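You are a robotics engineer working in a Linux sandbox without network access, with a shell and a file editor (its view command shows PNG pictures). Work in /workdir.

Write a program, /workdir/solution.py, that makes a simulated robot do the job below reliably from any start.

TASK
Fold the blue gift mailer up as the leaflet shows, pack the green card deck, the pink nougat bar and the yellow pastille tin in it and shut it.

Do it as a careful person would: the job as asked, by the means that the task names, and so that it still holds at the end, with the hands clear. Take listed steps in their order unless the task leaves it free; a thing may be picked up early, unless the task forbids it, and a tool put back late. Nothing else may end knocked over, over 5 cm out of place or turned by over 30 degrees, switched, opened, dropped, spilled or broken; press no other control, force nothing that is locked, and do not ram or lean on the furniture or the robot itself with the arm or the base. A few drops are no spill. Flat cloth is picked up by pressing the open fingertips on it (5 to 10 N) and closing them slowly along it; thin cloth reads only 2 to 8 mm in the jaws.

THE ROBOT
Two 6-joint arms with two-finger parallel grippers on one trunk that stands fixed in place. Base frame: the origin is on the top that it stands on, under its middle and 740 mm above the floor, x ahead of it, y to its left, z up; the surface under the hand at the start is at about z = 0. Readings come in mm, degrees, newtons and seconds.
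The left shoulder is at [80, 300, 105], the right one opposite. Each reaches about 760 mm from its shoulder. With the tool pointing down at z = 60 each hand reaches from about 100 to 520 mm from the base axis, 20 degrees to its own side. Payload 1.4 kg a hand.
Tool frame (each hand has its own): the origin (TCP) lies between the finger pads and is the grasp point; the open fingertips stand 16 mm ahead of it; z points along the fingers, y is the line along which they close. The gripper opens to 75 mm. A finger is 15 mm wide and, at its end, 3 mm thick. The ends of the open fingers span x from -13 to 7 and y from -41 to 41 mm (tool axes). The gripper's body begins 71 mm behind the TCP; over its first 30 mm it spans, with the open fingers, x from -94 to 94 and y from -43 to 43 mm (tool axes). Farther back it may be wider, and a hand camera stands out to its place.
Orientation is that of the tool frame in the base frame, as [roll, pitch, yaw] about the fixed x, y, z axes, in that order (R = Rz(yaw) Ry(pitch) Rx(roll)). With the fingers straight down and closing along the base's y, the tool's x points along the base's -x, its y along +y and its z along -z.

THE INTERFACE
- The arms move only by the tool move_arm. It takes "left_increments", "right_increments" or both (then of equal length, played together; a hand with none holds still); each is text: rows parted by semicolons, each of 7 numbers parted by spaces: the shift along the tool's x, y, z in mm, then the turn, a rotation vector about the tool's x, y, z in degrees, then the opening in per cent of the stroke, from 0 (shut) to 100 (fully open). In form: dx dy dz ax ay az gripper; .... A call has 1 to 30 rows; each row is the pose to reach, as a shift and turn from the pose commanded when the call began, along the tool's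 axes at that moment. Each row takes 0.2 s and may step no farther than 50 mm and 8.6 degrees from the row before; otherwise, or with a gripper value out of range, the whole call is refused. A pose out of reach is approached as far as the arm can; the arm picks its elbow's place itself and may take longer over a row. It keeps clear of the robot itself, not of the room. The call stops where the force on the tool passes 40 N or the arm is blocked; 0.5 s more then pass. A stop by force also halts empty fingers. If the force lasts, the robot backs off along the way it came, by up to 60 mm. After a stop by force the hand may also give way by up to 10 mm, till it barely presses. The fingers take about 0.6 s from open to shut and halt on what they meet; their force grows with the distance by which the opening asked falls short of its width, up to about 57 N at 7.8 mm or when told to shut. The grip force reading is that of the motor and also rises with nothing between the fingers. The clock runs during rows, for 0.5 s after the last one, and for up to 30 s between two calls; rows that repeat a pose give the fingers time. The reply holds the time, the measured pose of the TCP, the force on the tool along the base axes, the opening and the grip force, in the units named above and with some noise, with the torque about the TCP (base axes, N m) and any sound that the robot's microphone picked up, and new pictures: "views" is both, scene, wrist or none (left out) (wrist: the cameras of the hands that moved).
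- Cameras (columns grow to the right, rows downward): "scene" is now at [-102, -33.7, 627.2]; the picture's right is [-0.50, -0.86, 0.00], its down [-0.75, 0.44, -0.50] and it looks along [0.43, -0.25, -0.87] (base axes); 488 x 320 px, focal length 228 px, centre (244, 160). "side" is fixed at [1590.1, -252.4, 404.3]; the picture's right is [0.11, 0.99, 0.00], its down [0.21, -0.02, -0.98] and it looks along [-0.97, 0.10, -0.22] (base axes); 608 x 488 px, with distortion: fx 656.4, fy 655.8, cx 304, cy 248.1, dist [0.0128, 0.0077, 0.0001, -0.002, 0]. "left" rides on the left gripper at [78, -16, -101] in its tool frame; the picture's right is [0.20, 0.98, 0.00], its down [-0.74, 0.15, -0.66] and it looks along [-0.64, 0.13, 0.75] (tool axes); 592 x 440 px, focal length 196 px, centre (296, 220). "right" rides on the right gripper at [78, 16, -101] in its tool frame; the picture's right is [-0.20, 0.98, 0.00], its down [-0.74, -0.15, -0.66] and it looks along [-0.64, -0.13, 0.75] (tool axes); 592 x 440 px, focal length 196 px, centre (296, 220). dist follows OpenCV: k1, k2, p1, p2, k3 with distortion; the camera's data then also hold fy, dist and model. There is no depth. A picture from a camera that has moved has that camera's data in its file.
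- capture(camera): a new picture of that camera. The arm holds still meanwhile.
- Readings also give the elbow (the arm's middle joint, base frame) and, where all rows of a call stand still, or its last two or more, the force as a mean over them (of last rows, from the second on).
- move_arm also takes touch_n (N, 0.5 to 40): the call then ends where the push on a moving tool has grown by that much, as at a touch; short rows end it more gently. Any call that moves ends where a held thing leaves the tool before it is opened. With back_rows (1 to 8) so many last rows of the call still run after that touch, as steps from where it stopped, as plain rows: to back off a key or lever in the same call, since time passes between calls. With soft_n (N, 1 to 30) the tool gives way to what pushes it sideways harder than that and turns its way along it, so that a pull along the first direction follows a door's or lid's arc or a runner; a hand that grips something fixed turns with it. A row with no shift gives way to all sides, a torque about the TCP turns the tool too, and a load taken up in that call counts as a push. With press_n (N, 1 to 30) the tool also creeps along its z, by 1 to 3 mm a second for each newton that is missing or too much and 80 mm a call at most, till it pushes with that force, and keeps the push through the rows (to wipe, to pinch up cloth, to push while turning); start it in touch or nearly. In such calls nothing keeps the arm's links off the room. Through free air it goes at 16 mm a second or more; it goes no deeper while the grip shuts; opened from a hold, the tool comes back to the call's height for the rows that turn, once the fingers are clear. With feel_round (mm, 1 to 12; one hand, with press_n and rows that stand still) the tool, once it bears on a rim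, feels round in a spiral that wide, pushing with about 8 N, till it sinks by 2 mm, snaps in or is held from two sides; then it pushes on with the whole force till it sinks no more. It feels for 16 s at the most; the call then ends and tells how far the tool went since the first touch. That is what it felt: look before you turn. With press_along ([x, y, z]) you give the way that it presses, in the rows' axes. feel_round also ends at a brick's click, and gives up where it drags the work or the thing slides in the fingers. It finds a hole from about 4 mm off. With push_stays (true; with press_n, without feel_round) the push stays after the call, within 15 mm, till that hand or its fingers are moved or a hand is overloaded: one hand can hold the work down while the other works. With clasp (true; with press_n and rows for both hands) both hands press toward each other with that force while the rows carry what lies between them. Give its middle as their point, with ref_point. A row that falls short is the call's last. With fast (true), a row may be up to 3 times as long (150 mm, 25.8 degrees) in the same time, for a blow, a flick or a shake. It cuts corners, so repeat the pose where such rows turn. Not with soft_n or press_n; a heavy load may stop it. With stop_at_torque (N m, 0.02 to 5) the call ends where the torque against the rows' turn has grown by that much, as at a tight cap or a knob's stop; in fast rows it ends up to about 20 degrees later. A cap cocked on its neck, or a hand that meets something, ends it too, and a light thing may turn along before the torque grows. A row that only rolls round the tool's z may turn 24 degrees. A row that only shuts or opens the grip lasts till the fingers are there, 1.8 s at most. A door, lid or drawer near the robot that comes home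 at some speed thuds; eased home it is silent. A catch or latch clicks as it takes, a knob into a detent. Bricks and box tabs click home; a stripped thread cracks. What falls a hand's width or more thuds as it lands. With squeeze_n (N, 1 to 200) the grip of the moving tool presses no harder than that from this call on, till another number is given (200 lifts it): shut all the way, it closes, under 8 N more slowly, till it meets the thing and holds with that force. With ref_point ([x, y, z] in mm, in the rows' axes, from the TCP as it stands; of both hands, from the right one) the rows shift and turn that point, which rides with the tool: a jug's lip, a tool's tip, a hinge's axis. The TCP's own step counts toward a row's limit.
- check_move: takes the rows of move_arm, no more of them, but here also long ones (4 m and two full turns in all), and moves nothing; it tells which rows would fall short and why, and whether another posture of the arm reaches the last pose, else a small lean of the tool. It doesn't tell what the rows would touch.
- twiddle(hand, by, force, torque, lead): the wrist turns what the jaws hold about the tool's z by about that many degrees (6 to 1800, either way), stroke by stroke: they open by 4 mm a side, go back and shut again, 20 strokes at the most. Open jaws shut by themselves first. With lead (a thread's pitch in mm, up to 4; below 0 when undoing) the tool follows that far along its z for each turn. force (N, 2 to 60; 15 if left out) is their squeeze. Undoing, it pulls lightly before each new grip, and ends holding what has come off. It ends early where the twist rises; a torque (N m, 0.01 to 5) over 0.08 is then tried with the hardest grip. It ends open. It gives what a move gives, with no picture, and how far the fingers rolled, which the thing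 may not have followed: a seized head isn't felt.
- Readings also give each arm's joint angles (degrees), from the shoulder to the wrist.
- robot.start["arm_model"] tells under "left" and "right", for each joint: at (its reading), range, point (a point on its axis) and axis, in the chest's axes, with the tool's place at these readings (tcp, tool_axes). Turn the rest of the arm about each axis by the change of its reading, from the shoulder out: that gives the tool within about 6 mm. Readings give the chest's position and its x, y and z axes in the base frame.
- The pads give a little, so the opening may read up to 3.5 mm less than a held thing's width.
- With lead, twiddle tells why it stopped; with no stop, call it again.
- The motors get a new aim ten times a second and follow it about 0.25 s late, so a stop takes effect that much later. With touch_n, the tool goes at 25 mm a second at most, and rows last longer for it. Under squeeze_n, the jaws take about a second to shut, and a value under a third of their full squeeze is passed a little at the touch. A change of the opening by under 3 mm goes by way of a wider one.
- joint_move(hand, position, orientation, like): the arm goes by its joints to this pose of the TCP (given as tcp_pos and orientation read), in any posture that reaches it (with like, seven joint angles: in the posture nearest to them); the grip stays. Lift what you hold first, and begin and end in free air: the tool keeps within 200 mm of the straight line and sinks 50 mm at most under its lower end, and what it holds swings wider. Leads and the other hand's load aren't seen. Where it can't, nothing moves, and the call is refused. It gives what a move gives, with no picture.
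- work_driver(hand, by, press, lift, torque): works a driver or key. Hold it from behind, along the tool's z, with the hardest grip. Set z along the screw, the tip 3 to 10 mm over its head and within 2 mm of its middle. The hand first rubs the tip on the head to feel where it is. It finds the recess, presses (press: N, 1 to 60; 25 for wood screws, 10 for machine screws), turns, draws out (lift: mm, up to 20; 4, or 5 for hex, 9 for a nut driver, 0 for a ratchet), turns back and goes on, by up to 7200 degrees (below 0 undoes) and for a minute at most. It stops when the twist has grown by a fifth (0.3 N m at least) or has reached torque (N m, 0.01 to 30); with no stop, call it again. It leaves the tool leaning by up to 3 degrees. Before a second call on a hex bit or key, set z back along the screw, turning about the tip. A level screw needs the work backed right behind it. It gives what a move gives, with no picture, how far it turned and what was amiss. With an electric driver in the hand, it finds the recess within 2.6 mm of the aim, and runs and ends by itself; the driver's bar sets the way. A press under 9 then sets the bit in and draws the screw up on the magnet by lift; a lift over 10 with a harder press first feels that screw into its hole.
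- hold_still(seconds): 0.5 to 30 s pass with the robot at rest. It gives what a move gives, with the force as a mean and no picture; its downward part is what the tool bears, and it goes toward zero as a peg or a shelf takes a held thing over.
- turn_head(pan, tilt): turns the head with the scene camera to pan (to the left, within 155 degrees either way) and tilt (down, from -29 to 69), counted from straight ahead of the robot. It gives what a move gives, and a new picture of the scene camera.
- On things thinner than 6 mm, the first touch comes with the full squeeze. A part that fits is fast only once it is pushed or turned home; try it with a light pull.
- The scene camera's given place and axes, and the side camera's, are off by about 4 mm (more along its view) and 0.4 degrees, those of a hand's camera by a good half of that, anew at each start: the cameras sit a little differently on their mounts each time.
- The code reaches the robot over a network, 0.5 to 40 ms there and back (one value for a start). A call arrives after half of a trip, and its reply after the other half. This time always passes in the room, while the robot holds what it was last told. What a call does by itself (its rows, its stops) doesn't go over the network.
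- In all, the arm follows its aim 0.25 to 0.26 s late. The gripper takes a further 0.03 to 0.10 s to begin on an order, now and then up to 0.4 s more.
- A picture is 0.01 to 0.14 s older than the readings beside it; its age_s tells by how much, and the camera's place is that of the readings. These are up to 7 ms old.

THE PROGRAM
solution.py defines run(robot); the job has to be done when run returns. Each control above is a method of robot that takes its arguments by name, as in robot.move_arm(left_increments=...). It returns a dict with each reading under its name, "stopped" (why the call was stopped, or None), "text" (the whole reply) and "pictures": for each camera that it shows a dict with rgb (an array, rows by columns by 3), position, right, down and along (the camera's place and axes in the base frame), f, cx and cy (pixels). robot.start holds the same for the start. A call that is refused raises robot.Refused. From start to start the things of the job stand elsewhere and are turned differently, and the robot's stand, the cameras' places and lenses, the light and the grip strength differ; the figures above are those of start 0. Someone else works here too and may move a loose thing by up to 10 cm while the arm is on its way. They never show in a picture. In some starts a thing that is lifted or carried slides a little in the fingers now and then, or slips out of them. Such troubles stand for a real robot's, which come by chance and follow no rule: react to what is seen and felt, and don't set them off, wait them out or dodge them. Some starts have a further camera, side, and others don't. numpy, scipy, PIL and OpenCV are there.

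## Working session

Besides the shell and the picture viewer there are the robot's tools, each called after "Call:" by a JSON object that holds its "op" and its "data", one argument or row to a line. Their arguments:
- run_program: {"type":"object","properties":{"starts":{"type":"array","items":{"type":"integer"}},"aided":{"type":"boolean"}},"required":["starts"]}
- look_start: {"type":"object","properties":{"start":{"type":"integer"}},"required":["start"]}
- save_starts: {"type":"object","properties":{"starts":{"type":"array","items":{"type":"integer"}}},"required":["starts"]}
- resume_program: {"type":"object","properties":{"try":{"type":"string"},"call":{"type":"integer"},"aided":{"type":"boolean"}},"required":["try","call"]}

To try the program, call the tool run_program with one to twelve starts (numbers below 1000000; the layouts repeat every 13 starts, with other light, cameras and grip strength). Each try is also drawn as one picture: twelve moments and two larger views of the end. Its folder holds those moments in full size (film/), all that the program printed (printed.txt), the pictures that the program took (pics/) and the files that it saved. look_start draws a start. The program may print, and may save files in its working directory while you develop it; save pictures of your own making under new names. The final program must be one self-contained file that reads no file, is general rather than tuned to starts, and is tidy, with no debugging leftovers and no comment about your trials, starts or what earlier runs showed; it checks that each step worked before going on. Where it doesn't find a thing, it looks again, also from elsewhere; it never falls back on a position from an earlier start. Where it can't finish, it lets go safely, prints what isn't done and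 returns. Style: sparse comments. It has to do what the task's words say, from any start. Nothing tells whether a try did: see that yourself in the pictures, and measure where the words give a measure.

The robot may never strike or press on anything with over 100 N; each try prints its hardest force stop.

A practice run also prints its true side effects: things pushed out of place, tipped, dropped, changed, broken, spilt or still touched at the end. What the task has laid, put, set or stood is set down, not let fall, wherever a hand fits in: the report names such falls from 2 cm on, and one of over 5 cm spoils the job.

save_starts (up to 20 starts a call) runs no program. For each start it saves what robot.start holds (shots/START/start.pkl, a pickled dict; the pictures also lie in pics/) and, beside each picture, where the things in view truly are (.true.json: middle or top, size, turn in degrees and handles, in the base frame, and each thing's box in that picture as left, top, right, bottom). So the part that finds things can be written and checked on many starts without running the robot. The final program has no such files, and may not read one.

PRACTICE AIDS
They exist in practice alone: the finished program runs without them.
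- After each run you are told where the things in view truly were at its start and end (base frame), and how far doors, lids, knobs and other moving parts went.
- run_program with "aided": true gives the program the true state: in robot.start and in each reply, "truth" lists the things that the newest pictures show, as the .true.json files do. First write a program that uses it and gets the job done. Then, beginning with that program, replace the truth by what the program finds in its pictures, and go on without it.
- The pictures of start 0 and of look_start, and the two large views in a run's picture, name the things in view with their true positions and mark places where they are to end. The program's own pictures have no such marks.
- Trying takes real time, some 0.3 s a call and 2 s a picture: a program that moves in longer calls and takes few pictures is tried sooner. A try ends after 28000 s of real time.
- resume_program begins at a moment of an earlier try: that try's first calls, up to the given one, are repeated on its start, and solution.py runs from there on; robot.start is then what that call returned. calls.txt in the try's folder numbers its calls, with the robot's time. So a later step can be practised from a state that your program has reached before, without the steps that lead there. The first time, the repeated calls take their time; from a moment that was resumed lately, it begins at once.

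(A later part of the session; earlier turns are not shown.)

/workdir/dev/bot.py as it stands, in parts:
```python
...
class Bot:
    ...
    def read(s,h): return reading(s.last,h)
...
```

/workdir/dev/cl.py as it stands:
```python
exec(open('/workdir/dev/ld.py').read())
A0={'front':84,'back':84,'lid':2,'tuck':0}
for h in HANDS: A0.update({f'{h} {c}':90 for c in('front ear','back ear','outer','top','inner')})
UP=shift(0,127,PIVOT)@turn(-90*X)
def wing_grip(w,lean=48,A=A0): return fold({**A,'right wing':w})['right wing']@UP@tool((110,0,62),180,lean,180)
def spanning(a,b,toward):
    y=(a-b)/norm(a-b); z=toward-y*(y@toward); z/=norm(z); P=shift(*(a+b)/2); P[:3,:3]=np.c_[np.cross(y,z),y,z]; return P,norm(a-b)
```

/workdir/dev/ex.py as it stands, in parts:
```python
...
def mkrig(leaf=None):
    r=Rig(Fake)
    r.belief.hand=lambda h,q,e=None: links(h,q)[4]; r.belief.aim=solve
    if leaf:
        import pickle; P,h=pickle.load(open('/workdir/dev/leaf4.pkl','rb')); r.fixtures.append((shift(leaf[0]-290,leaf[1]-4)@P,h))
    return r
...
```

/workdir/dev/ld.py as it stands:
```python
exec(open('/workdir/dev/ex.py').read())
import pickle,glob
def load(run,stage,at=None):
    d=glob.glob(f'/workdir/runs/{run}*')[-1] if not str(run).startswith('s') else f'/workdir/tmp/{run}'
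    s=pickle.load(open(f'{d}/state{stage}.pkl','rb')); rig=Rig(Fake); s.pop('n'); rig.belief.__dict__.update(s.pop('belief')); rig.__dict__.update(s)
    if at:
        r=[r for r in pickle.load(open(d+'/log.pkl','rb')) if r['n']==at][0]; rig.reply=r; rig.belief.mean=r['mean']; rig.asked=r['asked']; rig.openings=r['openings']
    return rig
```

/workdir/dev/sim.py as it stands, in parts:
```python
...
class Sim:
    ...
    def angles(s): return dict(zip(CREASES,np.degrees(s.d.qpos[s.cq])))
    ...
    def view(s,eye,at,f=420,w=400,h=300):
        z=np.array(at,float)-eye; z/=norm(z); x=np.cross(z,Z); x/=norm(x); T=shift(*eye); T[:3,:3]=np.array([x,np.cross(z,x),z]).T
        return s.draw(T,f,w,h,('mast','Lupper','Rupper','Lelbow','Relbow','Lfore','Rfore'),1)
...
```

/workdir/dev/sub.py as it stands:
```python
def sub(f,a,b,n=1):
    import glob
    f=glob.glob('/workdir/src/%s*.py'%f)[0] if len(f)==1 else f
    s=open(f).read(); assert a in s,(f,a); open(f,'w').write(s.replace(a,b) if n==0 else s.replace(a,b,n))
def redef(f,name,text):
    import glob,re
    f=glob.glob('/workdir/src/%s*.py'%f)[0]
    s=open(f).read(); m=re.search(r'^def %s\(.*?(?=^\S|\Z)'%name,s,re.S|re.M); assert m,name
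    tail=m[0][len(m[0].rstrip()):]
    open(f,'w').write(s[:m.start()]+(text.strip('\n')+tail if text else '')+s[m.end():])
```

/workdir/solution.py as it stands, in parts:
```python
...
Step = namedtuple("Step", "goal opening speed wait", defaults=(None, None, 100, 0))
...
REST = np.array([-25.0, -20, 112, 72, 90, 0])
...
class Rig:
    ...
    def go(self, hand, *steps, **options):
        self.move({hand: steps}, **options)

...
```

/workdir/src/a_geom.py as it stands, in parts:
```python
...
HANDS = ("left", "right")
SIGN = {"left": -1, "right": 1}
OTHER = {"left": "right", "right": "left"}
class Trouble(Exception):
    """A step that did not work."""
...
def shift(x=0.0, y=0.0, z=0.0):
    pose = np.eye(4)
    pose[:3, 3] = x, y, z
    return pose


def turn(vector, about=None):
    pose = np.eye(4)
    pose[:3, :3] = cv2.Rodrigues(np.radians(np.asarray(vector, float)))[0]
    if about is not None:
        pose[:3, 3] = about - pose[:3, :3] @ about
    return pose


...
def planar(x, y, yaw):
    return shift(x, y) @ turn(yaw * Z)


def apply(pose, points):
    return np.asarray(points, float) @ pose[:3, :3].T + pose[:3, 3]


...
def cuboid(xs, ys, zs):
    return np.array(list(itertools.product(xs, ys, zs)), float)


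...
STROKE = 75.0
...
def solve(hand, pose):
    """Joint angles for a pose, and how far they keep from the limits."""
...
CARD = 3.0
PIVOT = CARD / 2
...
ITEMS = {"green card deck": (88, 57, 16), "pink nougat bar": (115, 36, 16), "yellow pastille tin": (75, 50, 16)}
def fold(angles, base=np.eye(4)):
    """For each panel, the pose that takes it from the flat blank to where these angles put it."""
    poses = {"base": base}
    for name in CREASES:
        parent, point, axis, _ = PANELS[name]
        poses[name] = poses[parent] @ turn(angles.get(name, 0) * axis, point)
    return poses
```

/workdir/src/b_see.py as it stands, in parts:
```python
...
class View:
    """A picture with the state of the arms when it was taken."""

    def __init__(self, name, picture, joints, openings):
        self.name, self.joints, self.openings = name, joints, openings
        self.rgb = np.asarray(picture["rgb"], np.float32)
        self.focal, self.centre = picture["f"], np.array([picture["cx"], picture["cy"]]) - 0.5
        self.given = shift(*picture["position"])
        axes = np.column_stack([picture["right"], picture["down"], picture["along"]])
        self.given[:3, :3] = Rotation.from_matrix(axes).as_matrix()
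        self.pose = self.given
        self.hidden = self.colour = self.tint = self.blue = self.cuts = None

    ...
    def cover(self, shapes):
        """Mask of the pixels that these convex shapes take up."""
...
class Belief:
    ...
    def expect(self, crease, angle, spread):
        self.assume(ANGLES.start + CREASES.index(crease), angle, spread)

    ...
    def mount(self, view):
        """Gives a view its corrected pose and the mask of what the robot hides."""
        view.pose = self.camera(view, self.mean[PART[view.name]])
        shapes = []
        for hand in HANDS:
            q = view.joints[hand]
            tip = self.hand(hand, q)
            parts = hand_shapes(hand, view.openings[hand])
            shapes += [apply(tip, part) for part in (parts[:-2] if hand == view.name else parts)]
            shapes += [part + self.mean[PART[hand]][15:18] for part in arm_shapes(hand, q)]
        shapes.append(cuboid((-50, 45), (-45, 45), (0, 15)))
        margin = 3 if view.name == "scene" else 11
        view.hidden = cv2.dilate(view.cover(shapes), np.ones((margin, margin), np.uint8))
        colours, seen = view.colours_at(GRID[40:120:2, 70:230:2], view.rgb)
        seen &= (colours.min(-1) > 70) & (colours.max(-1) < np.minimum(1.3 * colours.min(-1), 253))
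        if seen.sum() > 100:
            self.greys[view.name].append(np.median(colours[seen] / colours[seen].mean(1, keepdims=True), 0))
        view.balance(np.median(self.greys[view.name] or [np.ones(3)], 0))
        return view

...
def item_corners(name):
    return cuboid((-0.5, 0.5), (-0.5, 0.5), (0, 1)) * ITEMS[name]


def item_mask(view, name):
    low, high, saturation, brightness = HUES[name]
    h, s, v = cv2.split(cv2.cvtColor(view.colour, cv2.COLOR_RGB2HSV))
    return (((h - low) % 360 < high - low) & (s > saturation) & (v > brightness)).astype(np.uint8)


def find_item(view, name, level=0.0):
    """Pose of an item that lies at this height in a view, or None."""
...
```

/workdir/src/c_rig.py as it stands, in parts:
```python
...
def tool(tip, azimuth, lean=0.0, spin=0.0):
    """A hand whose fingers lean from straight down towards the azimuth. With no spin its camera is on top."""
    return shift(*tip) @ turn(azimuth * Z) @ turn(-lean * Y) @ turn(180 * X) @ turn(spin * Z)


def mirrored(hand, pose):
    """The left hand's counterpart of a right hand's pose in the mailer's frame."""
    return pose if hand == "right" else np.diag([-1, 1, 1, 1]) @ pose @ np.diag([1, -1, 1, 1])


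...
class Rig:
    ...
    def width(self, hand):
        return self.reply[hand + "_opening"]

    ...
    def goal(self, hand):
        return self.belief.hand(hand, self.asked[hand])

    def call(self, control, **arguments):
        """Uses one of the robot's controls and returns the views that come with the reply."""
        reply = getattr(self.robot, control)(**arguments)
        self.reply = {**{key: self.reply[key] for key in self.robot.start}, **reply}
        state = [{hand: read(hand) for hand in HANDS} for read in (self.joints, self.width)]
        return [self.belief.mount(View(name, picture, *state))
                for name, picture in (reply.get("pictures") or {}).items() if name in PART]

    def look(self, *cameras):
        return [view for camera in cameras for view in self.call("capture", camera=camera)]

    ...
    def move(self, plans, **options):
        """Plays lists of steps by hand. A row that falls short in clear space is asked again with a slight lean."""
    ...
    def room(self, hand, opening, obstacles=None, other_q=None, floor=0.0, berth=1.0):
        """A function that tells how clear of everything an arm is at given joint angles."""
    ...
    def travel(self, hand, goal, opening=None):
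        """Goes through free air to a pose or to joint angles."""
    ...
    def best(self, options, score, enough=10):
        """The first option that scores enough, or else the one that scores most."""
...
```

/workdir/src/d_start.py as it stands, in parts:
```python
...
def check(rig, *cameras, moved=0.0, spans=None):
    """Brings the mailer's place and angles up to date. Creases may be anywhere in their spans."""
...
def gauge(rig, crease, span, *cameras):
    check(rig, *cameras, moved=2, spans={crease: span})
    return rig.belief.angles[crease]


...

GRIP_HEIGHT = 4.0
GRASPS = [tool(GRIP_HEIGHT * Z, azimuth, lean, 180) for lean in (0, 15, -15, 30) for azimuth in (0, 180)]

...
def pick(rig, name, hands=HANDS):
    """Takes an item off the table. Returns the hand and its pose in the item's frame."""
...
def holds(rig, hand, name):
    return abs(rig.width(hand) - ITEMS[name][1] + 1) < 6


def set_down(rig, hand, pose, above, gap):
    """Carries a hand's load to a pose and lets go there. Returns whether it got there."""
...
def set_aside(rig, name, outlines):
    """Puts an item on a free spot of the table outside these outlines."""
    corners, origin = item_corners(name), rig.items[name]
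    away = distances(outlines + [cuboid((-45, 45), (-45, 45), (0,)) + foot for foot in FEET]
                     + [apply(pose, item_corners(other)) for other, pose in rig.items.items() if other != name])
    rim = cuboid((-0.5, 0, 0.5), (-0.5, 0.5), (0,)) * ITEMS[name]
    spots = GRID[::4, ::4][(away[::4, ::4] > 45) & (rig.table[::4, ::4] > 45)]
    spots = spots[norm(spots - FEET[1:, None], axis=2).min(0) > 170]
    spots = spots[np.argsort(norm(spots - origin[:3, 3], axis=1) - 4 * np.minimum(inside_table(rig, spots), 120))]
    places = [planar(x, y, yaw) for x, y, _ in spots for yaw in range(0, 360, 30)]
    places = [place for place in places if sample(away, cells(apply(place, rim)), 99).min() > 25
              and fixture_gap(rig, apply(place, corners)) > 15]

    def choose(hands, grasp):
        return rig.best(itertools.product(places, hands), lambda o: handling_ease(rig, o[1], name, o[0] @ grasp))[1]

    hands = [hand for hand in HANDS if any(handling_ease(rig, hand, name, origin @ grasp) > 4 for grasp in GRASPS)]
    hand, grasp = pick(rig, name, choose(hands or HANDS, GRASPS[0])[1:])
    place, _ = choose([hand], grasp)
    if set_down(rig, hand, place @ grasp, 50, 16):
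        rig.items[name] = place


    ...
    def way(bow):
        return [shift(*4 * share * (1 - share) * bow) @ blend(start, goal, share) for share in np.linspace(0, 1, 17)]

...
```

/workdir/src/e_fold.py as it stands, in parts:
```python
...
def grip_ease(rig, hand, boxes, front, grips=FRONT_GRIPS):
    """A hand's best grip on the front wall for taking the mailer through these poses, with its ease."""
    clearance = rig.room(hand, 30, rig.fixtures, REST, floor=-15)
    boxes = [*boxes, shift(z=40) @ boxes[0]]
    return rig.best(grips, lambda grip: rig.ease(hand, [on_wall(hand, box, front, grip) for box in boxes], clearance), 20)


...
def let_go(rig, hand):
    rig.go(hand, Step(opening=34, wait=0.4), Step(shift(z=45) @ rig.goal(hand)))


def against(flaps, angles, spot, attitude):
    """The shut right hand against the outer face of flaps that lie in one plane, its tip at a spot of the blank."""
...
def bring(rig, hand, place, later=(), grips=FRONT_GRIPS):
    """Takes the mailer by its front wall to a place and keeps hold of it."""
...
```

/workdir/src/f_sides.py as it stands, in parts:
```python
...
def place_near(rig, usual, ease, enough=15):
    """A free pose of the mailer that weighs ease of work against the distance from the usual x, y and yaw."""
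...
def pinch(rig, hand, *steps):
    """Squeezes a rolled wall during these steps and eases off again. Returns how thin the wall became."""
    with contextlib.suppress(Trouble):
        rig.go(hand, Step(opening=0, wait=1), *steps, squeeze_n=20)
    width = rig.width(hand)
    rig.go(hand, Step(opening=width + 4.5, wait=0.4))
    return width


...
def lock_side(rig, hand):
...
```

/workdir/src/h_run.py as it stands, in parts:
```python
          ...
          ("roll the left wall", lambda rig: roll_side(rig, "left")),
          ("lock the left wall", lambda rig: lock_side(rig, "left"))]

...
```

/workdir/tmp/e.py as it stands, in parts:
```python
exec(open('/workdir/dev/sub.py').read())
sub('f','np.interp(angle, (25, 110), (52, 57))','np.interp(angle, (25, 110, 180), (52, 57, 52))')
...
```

```bash
cd /workdir && cat > src/g_shut.py <<'E'


# ---------------------------------------------------------------- packing

PACK_PLACE = np.array([250.0, 0, -90])


def packing(grasp, level, roll, above):
    """The hand's pose in the mailer's frame with an item this far above its level, rolled away from the lid."""
    heel_room = 75 * max(0, grasp[2, 0]) * np.sign(grasp[0, 0])
    aside = np.interp(above, (0, 30, 80, 115), (0, -6, -6, -25))
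    return shift(heel_room, 5, level) @ turn(roll * X, -20 * Y) @ shift(0, aside, above) @ grasp


def move_to_packing(rig):
    belief = rig.belief
    rooms = {hand: rig.room(hand, 60, rig.fixtures, REST, floor=-30) for hand in HANDS}
    poses = [*[on_wing(belief.angles, angle) for angle in (0, 50, WING_BEND)],
             *[guiding(belief.angles, lid, 105)[0] for lid in (0, LOWERED)], packing(GRASPS[1], CARD, 8, 0)]

    def carrier(box):
        return rig.best(HANDS, lambda hand: grip_ease(rig, hand, [belief.box, box], LEANING)[0], 20)

    def ease(box):
        return min(carrier(box)[0],
                   *[rig.ease(hand, [box @ mirrored(hand, pose) for pose in poses], rooms[hand]) for hand in HANDS])

    place = place_near(rig, PACK_PLACE, ease)
    if ease(belief.box) < min(12, ease(place) - 3):
        hand = carrier(place)[1]
        rig.travel(OTHER[hand], REST)
        bring(rig, hand, place)
        let_go(rig, hand)


def inside(belief, pose):
    return pose is not None and (abs((inv(belief.box) @ pose)[:2, 3]) < (70, 42)).all()


def pack(rig, name):
    """Lays an item in the mailer on top of those that are there."""
    belief, level = rig.belief, CARD + sum(ITEMS[other][2] for other in rig.packed)
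    hand, grasp = pick(rig, name)
    grasp = turn(180 * Z * (grasp[0, 0] * SIGN[hand] < 0)) @ grasp

    def pose(above):
        roll = np.clip(92 - belief.angles["back"] + 0.7 * belief.angles["lid"], 5, 15)
        return belief.box @ packing(grasp, level, roll, above)

    rig.travel(hand, pose(115))
    check(rig, "scene", hand, moved=3)
    arrived = set_down(rig, hand, [pose(above) for above in (115, 80, 30, 10, -1.5)], 5)
    check(rig, "scene", hand, moved=4)
    if not inside(belief, find_item(rig.look(hand)[0], name, level)):
        raise Trouble(f"the {name} is not in the mailer")
    rig.packed.append(name)


# ---------------------------------------------------------------- shutting

# Flaps bent no farther than needed press on the walls from inside, which keeps the lid shut.
WING_BEND, TUCK_BEND = 100, 128
LOWERED = 38
UPRIGHT = shift(0, 127, PIVOT) @ turn(-90 * X)


def spanning(a, b, azimuth, lean):
    """Pose and opening of a hand with its fingertips at two points, leaning as nearly as it can in this way."""
    across = (a - b) / norm(a - b)
    side = np.cross(across, tool(a, azimuth, lean)[:3, 2])
    pose = shift(*(a + b) / 2)
    pose[:3, :3] = np.c_[side / norm(side), across, np.cross(side / norm(side), across)]
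    return pose, norm(a - b)


def on_wing(angles, angle):
    """The right hand gripping its wing at this angle."""
    return fold({**angles, "right wing": angle})["right wing"] @ UPRIGHT @ tool((110, 0, 62), 180, 46, 180)


def grip_wing(rig, hand):
    """Grips a wing. Returns a function that gives the step which turns it to an angle."""
    belief, wing = rig.belief, f"{hand} wing"

    def pose(angle=None):
        return belief.box @ mirrored(hand, on_wing(belief.angles, belief.angles[wing] if angle is None else angle))

    rig.travel(hand, pose() @ shift(z=-55), 40)
    check(rig, hand, "scene", moved=2)
    rig.go(hand, Step(pose() @ shift(z=-50)), Step(pose(), speed=80), Step(opening=0, wait=0.6), squeeze_n=30)
    if rig.width(hand) < 1.5:
        raise Trouble(f"the {hand} hand missed its wing")
    return lambda angle: Step(pose(angle))


def fold_wing(rig, hand):
    belief, wing = rig.belief, f"{hand} wing"
    rig.travel(OTHER[hand], REST)
    turning = grip_wing(rig, hand)
    rig.go(hand, *map(turning, np.linspace(belief.angles[wing], WING_BEND, 6)), Step(wait=3), *map(turning, (75, 52)))
    rig.go(hand, Step(opening=40, wait=0.4), Step(rig.goal(hand) @ shift(z=-55)))
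    belief.expect("lid", belief.angles["lid"], 3)
    if gauge(rig, wing, (0, 80), hand, "scene") < 35:
        raise Trouble(f"the {wing} does not stay folded")


def on_tuck(angles, angle):
    attitude = tool((0, 0, 0), *[np.interp(angle, (0, 70, 128), values)
                                 for values in ((184, 170, 160), (55, 50, 50), (250, 250, 250))])
    return against(["tuck"], {**angles, "tuck": angle}, (42, 278), attitude)


def fold_tuck(rig):
    """The right hand bends the tuck while the left one holds the lid by its wing."""
    belief = rig.belief

    def pose(angle):
        return belief.box @ on_tuck(belief.angles, angle)

    turning = grip_wing(rig, "left")
    rig.go("left", turning(belief.angles["left wing"] - 15))
    start = belief.angles["tuck"] - 20
    rig.travel("right", shift(z=30) @ pose(start), 0)
    check(rig, "right", moved=1)
    rig.go("right", *[Step(pose(angle), speed=80) for angle in np.linspace(start, TUCK_BEND, 9)], Step(wait=3))
    rig.go("right", *[Step(pose(angle)) for angle in (100, 75, 50)], Step(shift(z=25) @ pose(50)))
    rig.go("left", turning(belief.angles["left wing"]), Step(opening=40, wait=0.4))
    rig.go("left", Step(rig.goal("left") @ shift(25, 0, -50)))
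    belief.expect("lid", belief.angles["lid"], 4)
    if gauge(rig, "tuck", (0, 100), "scene", *HANDS) < 50:
        raise Trouble("the tuck does not stay folded")


def guiding(angles, lid, wing, off=0):
    """The right hand with one fingertip on its wing and the other behind the lid's upper edge, or that far off it."""
    panels = fold({**angles, "lid": lid, "right wing": wing})
    return spanning(apply(panels["lid"], (58 + 2 * off, 229, -3 - off)), apply(panels["right wing"], (118, 187, -1)),
                    168, 60)


def lower_lid(rig):
    """Both hands hold the wings in while they lower the lid until the side walls keep them."""
    belief = rig.belief

    def step(hand, *state):
        pose, opening = guiding(belief.angles, *state)
        return Step(belief.box @ mirrored(hand, pose), opening, 60)

    def start(hand):
        return step(hand, belief.angles["lid"], belief.angles[f"{hand} wing"] - 20, 18)

    for hand in HANDS:
        rig.travel(hand, start(hand).goal @ shift(z=-25), start(hand).opening)
    check(rig, "scene", *HANDS, moved=2)
    lid = belief.angles["lid"]
    states = [(lid, 70, 9), (lid, 105, 1), *[(angle, 105) for angle in np.linspace(lid, LOWERED, 5)]]
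    rig.move({hand: [start(hand), *[step(hand, *state) for state in states], Step(wait=3)] for hand in HANDS})
    rig.move({hand: [step(hand, LOWERED, 60, 12), Step(step(hand, LOWERED, 60, 12).goal @ shift(z=-35))]
              for hand in HANDS})
    for hand in HANDS:
        belief.expect(f"{hand} wing", 88, 1)
    belief.expect("tuck", belief.angles["tuck"], 4)
    if gauge(rig, "lid", (0, 60), "scene", *HANDS) < 16:
        raise Trouble("the wings did not go in")


def cornering(angles, lid, tuck):
    """The right hand with a fingertip on either side of the crease between lid and tuck."""
    panels = fold({**angles, "lid": lid, "tuck": tuck})
    return apply(panels["lid"], (8, 193, 0)), apply(panels["tuck"], (8, 271, 0))


def shut_lid(rig):
    """Pinches the tuck in so that it passes behind the front wall, then pushes the lid home."""
    belief = rig.belief

    def step(rear, front, speed=50):
        pose, opening = spanning(front, rear, 180, 10)
        return Step(belief.box @ pose, opening, speed)

    def pressing(lid):
        rear = cornering(belief.angles, lid, 90)[0]
        return step(rear, rear - [0, 72, 0])

    def start():
        return step(*cornering(belief.angles, belief.angles["lid"], belief.angles["tuck"]))

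    rig.travel("left", REST)
    rig.travel("right", start().goal @ shift(z=-45), STROKE)
    check(rig, "scene", "right", moved=1)
    level, lid = 180 - belief.angles["back"], belief.angles["lid"]
    states = [*np.linspace((lid, belief.angles["tuck"]), (level - 46, 134), 5)[1:], (level - 36, 132), (level - 28, 125)]
    rig.go("right", Step(start().goal, speed=60), *[step(*cornering(belief.angles, *state)) for state in states],
           squeeze_n=10)
    rig.go("right", *[pressing(level - gap) for gap in (24, 16, 8, -2)], Step(wait=4))
    rig.go("right", Step(shift(z=12) @ rig.goal("right"), speed=20), Step(shift(z=70) @ rig.goal("right")))
    belief.expect("tuck", 90, 1)
    for wall in EAR_BENDS:
        belief.expect(wall, 90, 2)
    if gauge(rig, "lid", (40, 92), "scene", "right") < 85:
        raise Trouble("the lid does not stay shut")
E
python - <<'E'
exec(open('dev/cl.py').read())
for b in (84,90): print(apply(fold({'back':b,'lid':0})['lid'],[(0,127,1.5),(0,231,1.5)]), apply(fold({'front':b})['front'],[(0,-127,1.5)]))
E
```

```text
[[  0.   61.6  74.1]
 [  0.   72.5 177.5]] [[  0.  -61.6  74.1]]
[[  0.   54.   74.5]
 [  0.   54.  178.5]] [[  0.  -54.   74.5]]
```

```bash
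cd /workdir && python - <<'E'
exec(open('dev/sub.py').read())
redef('g','packing','''
def packing(grasp, level):
    """The hand's pose in the mailer's frame when it lays an item down at this level."""
    heel_room = 75 * max(0, grasp[2, 0]) * np.sign(grasp[0, 0])
    return shift(heel_room, 3, level) @ grasp
''')
sub('g',"packing(GRASPS[1], CARD, 8, 0)","packing(GRASPS[1], CARD)")
redef('g','pack','''
def pack(rig, name):
    """Lays an item in the mailer on top of those that are there."""
    belief, level = rig.belief, CARD + sum(ITEMS[other][2] for other in rig.packed)
    hand, grasp = pick(rig, name)
    pose = packing(turn(180 * Z * (grasp[0, 0] * SIGN[hand] < 0)) @ grasp, level)
    over = turn(6 * X) @ shift(z=110 - level) @ pose
    rig.travel(hand, belief.box @ over)
    check(rig, "scene", hand, moved=3)
    set_down(rig, hand, belief.box @ pose, belief.box @ over, 8)
    views = check(rig, hand, "scene", moved=3)
    if not inside(belief, find_item(views[0], name, level)):
        raise Trouble(f"the {name} is not in the mailer")
    rig.packed.append(name)
''')
redef('d','set_down','''
def set_down(rig, hand, pose, over, gap):
    """Takes a hand's load down to a pose from one over it and lets go there. Returns whether it got there."""
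    name = rig.loads[hand]
    try:
        rig.travel(hand, over)
        if holds(rig, hand, name):
            rig.go(hand, Step(shift(z=12) @ pose), Step(shift(z=-1.5) @ pose, speed=30))
    except Trouble:
        if holds(rig, hand, name):
            raise
    arrived = holds(rig, hand, name)
    del rig.loads[hand]
    rig.go(hand, Step(opening=ITEMS[name][1] + gap, wait=0.6), *map(Step, (shift(z=14) @ pose, over) * arrived))
    return arrived
''')
sub('d',"set_down(rig, hand, place @ grasp, 50, 16)","set_down(rig, hand, place @ grasp, shift(z=50) @ place @ grasp, 16)")
sub('d',"return abs(rig.width(hand) - ITEMS[name][1] + 1) < 6","return bool(abs(rig.width(hand) - ITEMS[name][1] + 1) < 6)")
sub('d','''GRIP_HEIGHT = 4.0
GRASPS = [tool(GRIP_HEIGHT * Z, azimuth, lean, 180) for lean in (0, 15, -15, 30) for azimuth in (0, 180)]''',
'''GRASPS = [turn(azimuth * Z) @ tool((-10, 0, 5), 0, lean, 180) for lean in (0, 15, -15, 30) for azimuth in (0, 180)]''')
sub('g',"WING_BEND, TUCK_BEND = 100, 128\nLOWERED = 38","WING_BEND, TUCK_BEND = 95, 118\nLOWERED = 44")
sub('g','''def guiding(angles, lid, wing, off=0):''','''def guiding(back, lid, wing, off=0):''')
sub('g','''fold({**angles, "lid": lid, "right wing": wing})''','''fold({"back": back, "lid": lid, "right wing": wing})''')
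sub('g',"guiding(belief.angles, lid, 105)[0]","guiding(90, lid, 102)[0]")
sub('g',"guiding(belief.angles, *state)","guiding(*state)")
sub('g','''step(hand, belief.angles["lid"], belief''','''step(hand, belief.angles["back"], belief.angles["lid"], belief''')
sub('g','''    lid = belief.angles["lid"]
    states = [(lid, 70, 9), (lid, 105, 1), *[(angle, 105) for angle in np.linspace(lid, LOWERED, 5)]]''','''    back, lid = belief.angles["back"], belief.angles["lid"]
    states = [(back, lid, 70, 9), (back, lid, 102, 1), *[(91, angle, 102) for angle in np.linspace(lid, LOWERED, 5)]]''')
sub('g',"[step(hand, LOWERED, 60, 12), Step(step(hand, LOWERED, 60, 12).goal","[step(hand, 91, LOWERED, 60, 12), Step(step(hand, 91, LOWERED, 60, 12).goal")
sub('g',"(level - 46, 134), 5)[1:], (level - 36, 132), (level - 28, 125)]","(level - 46, 124), 5)[1:], (level - 36, 124), (level - 28, 118)]")
sub('g',"(75, 52)","(70, 48)")
sub('f','''    width = rig.width(hand)
    rig.go(hand, Step(opening=width + 4.5, wait=0.4))''','''    width = rig.width(hand)
    with contextlib.suppress(Trouble):
        rig.go(hand, Step(opening=width + 4.5, wait=0.4))''')
sub('h','''lambda rig: lock_side(rig, "left"))]''','''lambda rig: lock_side(rig, "left")),
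          ("set the mailer between the hands", move_to_packing),
          *[(f"pack the {name}", lambda rig, name=name: pack(rig, name)) for name in ITEMS],
          ("fold the right wing", lambda rig: fold_wing(rig, "right")),
          ("fold the left wing", lambda rig: fold_wing(rig, "left")),
          ("fold the tuck", fold_tuck),
          ("lead the wings in", lower_lid),
          ("shut the lid", shut_lid)]''')
E
time ./rs 3 11; ./so 3 12 70 250
```

```text
failed
== 12 set the mailer between the hands
== done 12 call 312 t497 cpu0
== 13 pack the green card deck
> pack green card deck call 312 t497
 > pick green card deck call 312 t497
 < pick (left,[-10. 0. 5. -180.])
 hits {'Lfin-deck': 10}
 fit 322 sl 0.70 box [245. -24.7 -98.7] t0 l[1.2 -1.2 0.1] F 84/85 B 85/85 lfe 98/91 lbe 85/90 lo 90/90 lt 90/90 li 90/90 rfe 93/90 rbe 80/90 ro 90/90 rt 90/90 ri 90/90
 fit 322 sl 0.81 box [244.4 -29.7 -98. ] t0 l[-4.8 -1.4 -0.4] F 84/85 B 85/85 lfe 98/91 lbe 85/90 lo 90/90 lt 90/90 li 90/90 rfe 94/90 rbe 80/90 ro 90/90 rt 90/90 ri 90/90
 > set_down left [249. -20. 8. 82.] [237. -19. 115. 82.] 8 call 322 t518
 < set_down True
 hits {'Lfin-deck': 10}
 fit 327 ls 0.95 box [244.4 -25.8 -98.6] t0 l[-0.8 -1. -0.1] F 84/85 B 85/85 lfe 98/91 lbe 85/90 lo 90/90 lt 90/90 li 90/90 rfe 95/90 rbe 80/90 ro 90/90 rt 90/90 ri 90/90
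== done 13 call 327 t524 cpu4
== 14 pack the pink nougat bar
> pack pink nougat bar call 327 t524
 > pick pink nougat bar call 327 t524
 < pick (right,[-10. 0. 5. -180.])
 hits {'Rfin-bar': 4}
 fit 334 sr 0.82 box [243.7 -25.5 -99. ] t0 r[-2.1 -0.3 -0.2] F 85/85 B 85/85 lfe 98/91 lbe 85/90 lo 90/90 lt 90/90 li 90/90 rfe 95/90 rbe 80/90 ro 90/90 rt 90/90 ri 90/90
 > set_down right [245. -36. 24. -99.] [233. -34. 115. -99.] 8 call 334 t540
 < set_down True
 hits {'Rfin-bar': 10}
 fit 339 rs 0.98 box [243.6 -25.5 -99. ] t0 r[-1.8 -0.2 -0.9] F 85/85 B 85/85 lfe 98/91 lbe 85/90 lo 90/90 lt 90/90 li 90/90 rfe 96/90 rbe 80/90 ro 90/90 rt 90/90 ri 90/90
== done 14 call 339 t546 cpu3
== 15 pack the yellow pastille tin
> pack yellow pastille tin call 339 t546
 > pick yellow pastille tin call 339 t546
 < pick (right,[-10. 0. 5. -180.])
 hits {'Rfin-tin': 4}
 fit 346 sr 0.74 box [243.6 -25.6 -99. ] t0 r[-1.8 -0.2 -0.6] F 85/85 B 85/85 lfe 98/91 lbe 85/90 lo 90/90 lt 90/90 li 90/90 rfe 96/90 rbe 80/90 ro 90/90 rt 90/90 ri 90/90
 fit 346 sr 0.74 box [243.7 -25.6 -99. ] t0 r[-1.8 -0.2 -0.6] F 85/85 B 85/85 lfe 98/91 lbe 85/90 lo 90/90 lt 90/90 li 90/90 rfe 96/90 rbe 80/90 ro 90/90 rt 90/90 ri 90/90
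 fit 346 sr 0.74 box [243.5 -25.6 -99. ] t0 r[-1.9 -0.1 -0.6] F 85/85 B 85/85 lfe 98/91 lbe 85/90 lo 90/90 lt 90/90 li 90/90 rfe 96/90 rbe 80/90 ro 90/90 rt 90/90 ri 90/90
 > set_down right [245. -36. 40. -99.] [233. -34. 115. -99.] 8 call 346 t564
 < set_down True
 hits {'Rfin-tin': 14}
 fit 351 rs 0.98 box [243.6 -25.7 -99. ] t0 r[-2.1 -0.3 -0.4] F 85/85 B 85/85 lfe 98/91 lbe 85/90 lo 90/90 lt 90/90 li 90/90 rfe 96/90 rbe 80/90 ro 90/90 rt 90/90 ri 90/90
FAILED ['run:66', '<lambda>:18', 'pack:50'] Trouble('the yellow pastille tin is not in the mailer')
end t569.4 {} box [243.6 -25.7 -99. ] t0 r[-2.1 -0.3 -0.4] F 85/85 B 85/85 lfe 98/91 lbe 85/90 lo 90/90 lt 90/90 li 90/90 rfe 96/90 rbe 80/90 ro 90/90 rt 90/90 ri 90/90
items ([248.0, -32.1, 11.1], -98.0, 0) ([248.8, -26.4, 27.2], 80.9, 0) ([248.0, -27.2, 43.2], 81.1, 0)
real	0m24.708s
user	0m24.521s
sys	0m0.119s
```

```bash
cd /workdir && python - <<'E'
exec(open('dev/sub.py').read())
sub('b','''picture, joints, openings):
        self.name, self.joints, self.openings = name, joints, openings''','''picture, joints, openings, loads=()):
        self.name, self.joints, self.openings, self.loads = name, joints, openings, dict(loads)''')
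sub('b','''            shapes += [part + self.mean''','''            if hand in view.loads:
                shapes.append(apply(tip, cuboid((-0.7, 0.5), (-0.55, 0.55), (-1.5, 1.5)) * ITEMS[view.loads[hand]]))
            shapes += [part + self.mean''')
sub('c',"View(name, picture, *state))","View(name, picture, *state, self.loads))")
redef('g','inside','''
def shows_inside(views, box, name):
    """Whether much of an item's colour shows within the mailer's walls."""
    def share(view):
        within = view.cover([apply(box, cuboid((-80, 80), (-48, 48), (CARD, 60)))]) > view.hidden
        whole = view.cover([apply(box @ shift(z=20), item_corners(name))])
        return (item_mask(view, name) & within).sum() / (whole.sum() + 200)
    return max(map(share, views)) > 0.2
''')
sub('g','''    views = check(rig, hand, "scene", moved=3)
    if not inside(belief, find_item(views[0], name, level)):''','''    views = check(rig, hand, "scene", moved=3)
    if not shows_inside(views, belief.box, name):''')
E
time ./rs 3 15; ./so 3 15 70 250 | sed 's/lfe.*lbe [0-9/]* //;s/rfe.*rbe [0-9/]* //;s/ [lr][oti] 90.90//g'
```

```text
failed
== 15 pack the yellow pastille tin
> pack yellow pastille tin call 339 t546
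 > pick yellow pastille tin call 339 t546
 < pick (right,[-10. 0. 5. -180.])
 hits {'Rfin-tin': 5}
 fit 346 sr 0.98 box [243.6 -25.6 -99. ] t0 r[-1.8 -0.2 -0.6] F 85/85 B 85/85
 > set_down right [245. -36. 40. -99.] [233. -34. 115. -99.] 8 call 346 t564
 < set_down True
 hits {'Rfin-tin': 16}
 fit 351 rs 0.98 box [243.6 -25.7 -99. ] t0 r[-2. 0. -0.3] F 85/85 B 85/85
== done 15 call 351 t569 cpu4
== 16 fold the right wing
> fold_wing right call 351 t569
 > grip_wing right call 351 t569
 fit 354 rs 0.98 box [242.9 -26.9 -99.1] t0 r[-3.8 0.8 0.7] F 85/85 B 85/85
 hits {'Rfin-right wing': 5}
 fit 360 rs 0.90 box [251. -23.8 -102.9] t0 r[-2.7 2.7 0.3] F 85/85 B 85/85 rw 51/48
 hits {'Rfin-right wing': 6}
== done 16 call 360 t589 cpu4
== 17 fold the left wing
> fold_wing left call 360 t589
 > grip_wing left call 361 t592
 fit 364 ls 0.98 box [253. -21.3 -103.1] t0 l[0.5 1.1 0.8] F 85/85 B 85/85 rw 49/48
 hits {'Lfin-left wing': 4}
 fit 370 ls 0.95 box [253.2 -22.5 -102.4] t0 l[1.6 2. 0.6] F 85/85 B 85/85 lw 52/50 rw 49/48
 hits {'Lfin-left wing': 4}
== done 17 call 370 t612 cpu5
== 18 fold the tuck
> grip_wing left call 370 t612
 fit 373 ls 0.95 box [253.5 -23. -102.5] t0 l[0.8 1.9 0.5] F 85/85 B 85/85 lw 52/50 rw 49/48
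 hits {'Lfin-left wing': 3}
fit 377 r 0.87 box [252.6 -22.9 -103.8] t0 l[1.3 3.9 1.1] r[-0.7 3. 0.3] F 85/85 B 85/85 lw 52/39 rw 49/48
 fit 384 slr 0.22 box [254.3 -24.3 -104.7] t0 l[-31.1 16.4 0.6] r[-5.1 -44.8 -1.3] F 85/85 B 85/85 L -9/-0 T 48/-0 lw 50/53 rw 49/49
 fit 384 slr 0.59 box [247.2 5.4 -118.5] t0 l[-4.7 5.4 0.6] r[6.6 -15.2 -1.2] F 85/85 B 85/85 L -4/-0 T 51/-0 lw 51/53 rw 49/49
 fit 384 slr 0.93 box [240.2 12.7 -126.6] t0 l[0.3 1.2 0.6] r[-1.4 1.9 -1.1] F 85/85 B 85/85 T 21/-0 lw 53/53 rw 49/49
 hits {'Lfin-left wing': 6, 'Rfin-tuck': 3}
FAILED ['run:66', 'fold_tuck:131'] Trouble('the tuck does not stay folded')
end t631.1 {} box [240.2 12.7 -126.6] t0 l[0.3 1.2 0.6] r[-1.4 1.9 -1.1] F 85/85 B 85/85 T 21/-0 lw 53/53 rw 49/49
items ([246.2, 1.3, 11.1], -122.2, 0) ([248.3, 4.9, 27.2], 56.1, 0) ([248.6, 5.0, 43.2], 56.8, 0)
real	0m21.786s
user	0m21.443s
sys	0m0.140s
```

```bash
cd /workdir && cat > so <<'E'
#!/bin/bash
# so seed|rundir stage : compact log
f=tmp/s$1/out.txt; [ -f $f ] || f=$(ls runs/$1*/out.txt | tail -1)
if [ ${2:-0} -ge 12 ]; then X='s/ [lr][fb]e [0-9]*\/[0-9na]*//g;s/ [lr][oti] 90.\(8[789]\|9[012]\|nan\)//g'; else X=''; fi
grep -A1900 "== ${2:-0} " $f | grep -v '^ *[<>] gauge' | tail -n ${3:-60} | sed 's/  */ /g;s/\[ /[/g' | sed "$X" | cut -c1-${4:-200}
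E
cat > tmp/t.py <<'E'
exec(open('/workdir/dev/cl.py').read())
rig=mkrig(); B=planar(245,0,-90)
A={**A0,'left wing':35,'right wing':50}
ql=solve('left',B@mirrored('left',on_wing(A,35)))[0]; room=rig.room('right',0,rig.fixtures,ql,-30)
for x in (-20,-45):
 for att in ((184,55,250),(170,55,250),(160,50,250),(180,50,180),(160,50,180),(180,65,270)):
  o=[]
  for t in (-20,20,70,118):
    P=against(['tuck'],{**A,'tuck':t},(x,280),tool((0,0,0),*att)); q,m=solve('right',B@P)
    o.append('m%.0f r%.0f z%.0f'%(m,room(q),apply(inv(fold({**A,'tuck':t})['tuck'])@P,[0,0,0])[2]))
  print(x,att,o)
E
python tmp/t.py
```

```text
-20 (184, 55, 250) ['m33 r85 z-14', 'm36 r68 z-5', 'm43 r60 z-4', 'm43 r49 z-2']
-20 (170, 55, 250) ['m49 r87 z-21', 'm50 r68 z-5', 'm54 r63 z-4', 'm55 r53 z-2']
-20 (160, 50, 250) ['m49 r79 z-26', 'm47 r67 z-9', 'm54 r58 z-4', 'm55 r47 z-2']
-20 (180, 50, 180) ['m32 r65 z-23', 'm34 r63 z-2', 'm42 r53 z-4', 'm51 r37 z-4']
-20 (160, 50, 180) ['m48 r49 z-41', 'm45 r52 z-10', 'm51 r45 z-5', 'm60 r29 z-4']
-20 (180, 65, 270) ['m33 r85 z-14', 'm35 r68 z-5', 'm37 r77 z-3', 'm38 r75 z-13']
-45 (184, 55, 250) ['m32 r66 z-14', 'm39 r44 z-5', 'm45 r39 z-4', 'm46 r25 z-2']
-45 (170, 55, 250) ['m51 r67 z-21', 'm52 r44 z-5', 'm57 r41 z-4', 'm57 r28 z-2']
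-45 (160, 50, 250) ['m50 r58 z-26', 'm49 r44 z-9', 'm56 r34 z-4', 'm58 r22 z-2']
-45 (180, 50, 180) ['m32 r44 z-23', 'm36 r44 z-2', 'm44 r35 z-4', 'm53 r15 z-4']
-45 (160, 50, 180) ['m45 r29 z-41', 'm46 r33 z-10', 'm52 r28 z-5', 'm62 r9 z-4']
-45 (180, 65, 270) ['m35 r66 z-14', 'm37 r45 z-5', 'm40 r52 z-3', 'm41 r51 z-13']
```

```bash
cd /workdir && python - <<'E'
exec(open('dev/sub.py').read())
redef('g','on_tuck','''
def on_tuck(angles, angle):
    return against(["tuck"], {**angles, "tuck": angle}, (-48, 283), tool((0, 0, 0), 180, 57, 250))
''')
sub('g','''    start = belief.angles["tuck"] - 20
    rig.travel("right", shift(z=30) @ pose(start), 0)
    check(rig, "right", moved=1)
''','''    start = belief.angles["tuck"]
    rig.travel("right", shift(*-20 * belief.panels()["tuck"][:3, 2]) @ pose(start), 0)
    check(rig, "right", moved=1)
''')
E
time ./rs 3 18 moves=1; ./so 3 18 70 250
```

```text
failed
== 18 fold the tuck
> grip_wing left call 370 t612
 m 371 t613 l d[0 1 -1] F[-1 -1 -1] o40.0 | 257 -24 2 -103 0 F85 B85 lfe91 lbe90 lw50 lo90 lt90 li90 rfe90 rbe90 rw48 ro90 rt90 ri90
 fit 373 ls 0.95 box [253.5 -23. -102.4] t0 l[0.8 2.1 0.5] F 85/85 B 85/85 lw 52/50 rw 49/48
 m 374 t616 l d[0 0 0] F[-1 -2 0] o2.8 | 257 -24 2 -103 0 lw53
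 hits {'Lfin-left wing': 3}
m 375 t617 l d[1 -1 1] F[-2 -2 -3] o2.8 | 258 -25 2 -104 0 lw39
m 376 t620 r d[0 -1 -1] F[0 -2 0] o0.0 | 257 -23 2 -104 0
fit 377 r 0.74 box [253.1 -23.2 -103.6] t0 l[1.3 3.8 1.1] r[-0.4 3.5 0.1] F 85/85 B 85/86 lw 52/39 rw 49/48
fit 378 rs 0.97 box [254.3 -21.8 -104.5] t0 l[2.4 1.7 1.1] r[0.2 2.4 -0.1] F 85/85 B 85/86 lw 43/39 rw 49/48
m 379 t626 r d[1 3 5] F[0 0 1] o0.0 | 257 -22 2 -104 0 T111
m 380 t628 r d[0 1 0] F[-2 1 -1] o0.0 | 258 -22 2 -104 0 T62
m 381 t629 l d[0 0 -1] F[-1 0 1] o40.0 | 258 -22 2 -104 0 lw50
m 382 t630 l d[1 -1 1] F[0 -1 0] o40.0 | 258 -22 2 -104 0
 fit 385 slr 0.94 box [254. -21.1 -104. ] t0 l[2. 2.9 1.4] r[0.2 2.7 -0.6] F 85/85 B 85/85 T 62/62 lw 44/50 rw 49/48
 hits {'Lfin-left wing': 6, 'Rfin-tuck': 4}
== done 18 call 385 t630 cpu7
== 19 lead the wings in
m 386 t634 l d[1 1 -1] F[0 0 0] o58.8 | 258 -22 2 -104 0
m 387 t638 r d[0 0 0] F[1 0 0] o60.1 | 258 -22 2 -104 0
fit 390 slr 0.95 box [255.4 -22. -104.3] t0 l[-0.7 0.9 -0.5] F 85/85 B 85/85 T 62/62 lw 44/50 rw 49/48
m 391 t645 l d[2 0 0] F[1 0 2] o61.4 r d[1 -1 -1] F[-2 -3 1] o61.2 | 257 -22 2 -104 0 B91 L44 lw98 rw100
m 392 t647 l d[2 0 0] F[3 0 1] o61.4 r d[1 -1 -2] F[0 -3 0] o61.2 | 256 -22 2 -104 0
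m 393 t648 l d[0 -1 0] F[0 -2 2] o65.8 r d[0 0 0] F[1 1 0] o65.8 | 257 -21 2 -104 0 L33 lw88 rw88
 fit 396 slr 0.90 box [252.8 -21.9 -104.1] t0 l[-0.2 3.1 0.5] F 85/85 B 85/91 L 41/33 T 62/62 lw 88/88 rw 88/88
 hits {'Rfin-right wing': 2, 'Lfin-left wing': 3, 'Lfin-lid': 3, 'Lfin-tuck': 4, 'Rfin-tuck': 2}
== done 19 call 396 t648 cpu4
== 20 shut the lid
m 397 t651 l d[1 -1 -1] F[-1 -2 0] o65.8 | 257 -21 2 -104 0 L31
FAILED ['run:66', 'shut_lid:187', 'travel:236', 'reach:122'] Trouble('the right hand cannot reach its place')
end t651.2 {} box [252.8 -21.9 -104.1] t0 F 85/85 B 85/91 L 41/31 T 62/62 lw 88/88 rw 88/88
items ([259.5, -30.4, 11.1], -102.3, 0) ([261.0, -24.9, 27.1], 76.6, 0) ([261.3, -25.0, 43.2], 77.2, 0)
real	0m12.508s
user	0m12.330s
sys	0m0.126s
```

```bash
cd /workdir && python - <<'E'
exec(open('dev/sub.py').read())
sub('g',"spanning(front, rear, 180, 10)","spanning(rear, front, 180, 10)")
sub('g','''    belief.expect("tuck", belief.angles["tuck"], 4)
''','''    belief.expect("tuck", belief.angles["tuck"], 4)
    belief.expect("back", 88, 3)
''')
E
./rs 3 19 moves=1; ./so 3 20 70 250;  ./mk 12 20 069_start3 moves=1
```

```text
failed
== 20 shut the lid
m 397 t651 l d[1 -1 -1] F[1 1 -1] o65.8 | 257 -21 2 -104 0 L31
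FAILED ['run:66', 'shut_lid:188', 'travel:236', 'reach:122'] Trouble('the right hand cannot reach its place')
end t651.2 {} box [253.9 -21.6 -104. ] t0 F 85/85 B 90/91 L 35/31 T 63/62 lw 88/88 rw 88/88
items ([259.5, -30.5, 11.2], -102.2, 0) ([260.9, -25.0, 27.2], 76.8, 0) ([261.1, -25.2, 43.2], 77.3, 0)
resume at call 324
```

```bash
cd /workdir && cat > tmp/t.py <<'E'
exec(open('/workdir/dev/cl.py').read())
A={**A0,'back':90}
for B in (planar(254,-21,-104),planar(245,0,-90)):
 for lean in (10,30,45):
  for lid,t in ((25,62),(35,62),(44,124),(62,118)):
    a,b=cornering(A,lid,t)
    P,o=spanning(a,b,180,lean)
    print(lean,lid,t,'o%.0f'%o,P[:3,2],P[:3,0],*[solve('right',B@P@turn(f*Z)@shift(z=-45))[0] for f in (0,180)])
E
python tmp/t.py
```

```text
Traceback (most recent call last):
  File "/workdir/tmp/t.py", line 7, in <module>
    P,o=spanning(a,b,180,lean)
        ~~~~~~~~^^^^^^^^^^^^^^
TypeError: spanning() takes 3 positional arguments but 4 were given
```

```bash
cd /workdir && sed -i '/^UP=/,$d' dev/cl.py && python tmp/t.py
```

```text
10 25 62 o68 [-0.2 -0.5 -0.8] [-1.   0.1  0.2] [ 28.6  17.   76.7 104.   58.7 131.2] [ 37.   37.5  41.7 113.2  56.5 -39.1]
10 35 62 o68 [-0.2 -0.4 -0.9] [-1.   0.1  0.2] [ 35.1   7.8  85.3  94.2  65.1 139.7] [ 43.3  26.4  57.  100.   64.3 -31.2]
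10 44 124 o39 [-0.2  0.3 -0.9] [-1.  -0.1  0.2] [ 63.9 -12.9 109.3  69.5 104.1 164.6] [ 68.1   6.6  87.2  73.1 105.1 -11.2]
10 62 118 o43 [-0.2  0.5 -0.8] [-1.  -0.1  0.2] [ 79.6 -14.7 121.   62.1 122.  176.9] [ 80.4   4.8  99.8  64.3 122.1  -2.2]
30 25 62 o68 [-0.6 -0.5 -0.7] [-0.8  0.3  0.5] [ 20.4  -2.8 108.2  79.1  43.3 133.3] [ 28.4  10.3  84.4  81.2  43.3 -35. ]
30 35 62 o68 [-0.5 -0.3 -0.8] [-0.8  0.2  0.5] [ 26.8 -11.1 113.3  71.   51.3 140.1] [ 35.5   2.7  90.9  73.   52.8 -29.1]
30 44 124 o39 [-0.5  0.3 -0.8] [-0.9 -0.2  0.5] [ 54.3 -34.3 133.8  45.4  92.4 152.8] [ 64.4 -16.9 114.   48.6  98.1 -18.9]
30 62 118 o43 [-0.6  0.4 -0.7] [-0.8 -0.3  0.5] [ 70.8 -41.5 148.2  32.8 112.6 156.3] [ 79.6 -21.6 128.8  35.5 118.1 -16.1]
45 25 62 o68 [-0.8 -0.4 -0.5] [-0.6  0.4  0.6] [ 16.4 -15.5 128.4  58.2  32.6 141.3] [ 22.7  -4.7 107.1  59.3  34.1 -27.4]
45 35 62 o68 [-0.7 -0.3 -0.6] [-0.7  0.3  0.7] [ 21.8 -23.2 132.5  51.9  40.8 145. ] [ 29.5 -11.9 111.8  53.4  43.8 -24.4]
45 44 124 o39 [-0.7  0.2 -0.7] [-0.7 -0.2  0.7] [ 42.8 -46.1 150.2  28.6  76.9 145.2] [ 58.5 -32.5 131.8  32.1  88.6 -24.2]
45 62 118 o43 [-0.8  0.3 -0.5] [-0.6 -0.4  0.6] [ 55.8 -56.  164.5  14.9  93.3 142.9] [ 74.9 -39.1 146.8  17.8 109.1 -26.1]
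10 25 62 o68 [-0.2 -0.5 -0.8] [-1.   0.1  0.2] [ 33.6  28.7  60.6 113.2  61.8 121.5] [ 42.8  53.9  13.8 129.9  58.7 -48.6]
10 35 62 o68 [-0.2 -0.4 -0.9] [-1.   0.1  0.2] [ 38.5  17.2  74.  100.8  66.8 128.4] [ 48.   37.   40.1 110.6  65.2 -41.4]
10 44 124 o39 [-0.2  0.3 -0.9] [-1.  -0.1  0.2] [ 61.4 -12.6 109.3  65.8  99.6 148.4] [ 70.    5.4  88.7  69.9 102.  -23.3]
10 62 118 o43 [-0.2  0.5 -0.8] [-1.  -0.1  0.2] [ 76.  -20.2 125.6  53.3 116.9 157.4] [ 82.   -0.6 105.8  56.5 119.  -16.1]
30 25 62 o68 [-0.6 -0.5 -0.7] [-0.8  0.3  0.5] [ 24.7  10.2  94.7  89.5  44.9 119.5] [ 33.5  22.9  68.   94.6  43.4 -48.1]
30 35 62 o68 [-0.5 -0.3 -0.8] [-0.8  0.2  0.5] [ 29.1   0.9 102.3  79.5  50.9 125. ] [ 39.   12.7  79.   82.9  51.1 -42.2]
30 44 124 o39 [-0.5  0.3 -0.8] [-0.9 -0.2  0.5] [ 47.3 -29.1 131.4  43.9  80.5 135.5] [ 62.3 -16.  113.6  47.4  89.  -32.1]
30 62 118 o43 [-0.6  0.4 -0.7] [-0.8 -0.3  0.5] [ 58.7 -41.7 149.2  27.2  94.6 136.7] [ 75.9 -25.8 132.3  30.6 106.7 -30.7]
45 25 62 o68 [-0.8 -0.4 -0.5] [-0.6  0.4  0.6] [ 19.8   0.8 114.3  72.7  32.5 121.7] [ 27.2   9.2  91.9  75.   32.3 -44.5]
45 35 62 o68 [-0.7 -0.3 -0.6] [-0.7  0.3  0.7] [ 23.2  -7.7 120.5  63.4  38.3 125.6] [ 32.2   0.  100.   65.2  39.8 -40.3]
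45 44 124 o39 [-0.7  0.2 -0.7] [-0.7 -0.2  0.7] [ 34.8 -34.6 145.3  28.1  61.5 128.4] [ 52.9 -28.7 129.6  32.5  74.1 -37.5]
45 62 118 o43 [-0.8  0.3 -0.5] [-0.6 -0.4  0.6] [ 40.8 -45.8 162.    9.7  69.3 126.4] [ 65.5 -40.4 147.8  15.9  89.7 -39.4]
```

```bash
cd /workdir && python - <<'E'
exec(open('dev/sub.py').read())
sub('g',"spanning(rear, front, 180, 10)","spanning(front, rear, 180, 28)")
E
./rs 3 20 moves=1; ./so 3 20 70 250;  ./mk 12 20 069_start3 moves=1
```

```text
== 20 shut the lid
m 397 t651 l d[1 -1 -1] F[-1 1 2] o65.8 | 257 -21 2 -104 0 F85 B91 L31 T62 lfe90 lbe90 lw88 lo90 lt90 li90 rfe90 rbe90 rw88 ro90 rt90 ri90
m 398 t655 r d[1 0 0] F[0 -1 -1] o75.0 | 257 -21 2 -104 0
fit 400 sr 0.95 box [254.9 -21.1 -104. ] t0 r[-1.2 -0.3 0.2] F 85/85 B 90/91 L 34/31 T 59/62 lw 88/88 rw 88/88
m 401 t659 r d[-1 2 0] F[-1 1 3] o42.8 | 263 -22 2 -104 0 B85 L73 T96
m 402 t666 r d[1 1 1] F[-1 0 2] o72.0 | 263 -22 2 -104 0 B89 L94 T86
m 403 t667 r d[1 1 1] F[0 0 2] o72.0 | 263 -22 2 -104 0
m 404 t669 r d[0 1 0] F[0 2 2] o72.0 | 263 -22 2 -104 0
 fit 406 sr 0.97 box [258.4 -21.5 -104. ] t0 r[-1.6 3.2 -0.1] F 90/85 B 87/89 L 88/94 T 90/86 lw 88/88 rw 88/88
 hits {'Rfin-tuck': 5, 'Rfin-lid': 7}
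== done 20 call 406 t669 cpu6
ALL DONE
end t668.9 {} box [258.4 -21.5 -104. ] t0 r[-1.6 3.2 -0.1] F 90/85 B 87/89 L 88/94 T 90/86 lw 88/88 rw 88/88
items ([263.2, -30.6, 11.2], -102.0, 0) ([264.1, -25.1, 27.2], 77.4, 0) ([263.4, -25.5, 43.3], 78.7, 0)
resume at call 324
```

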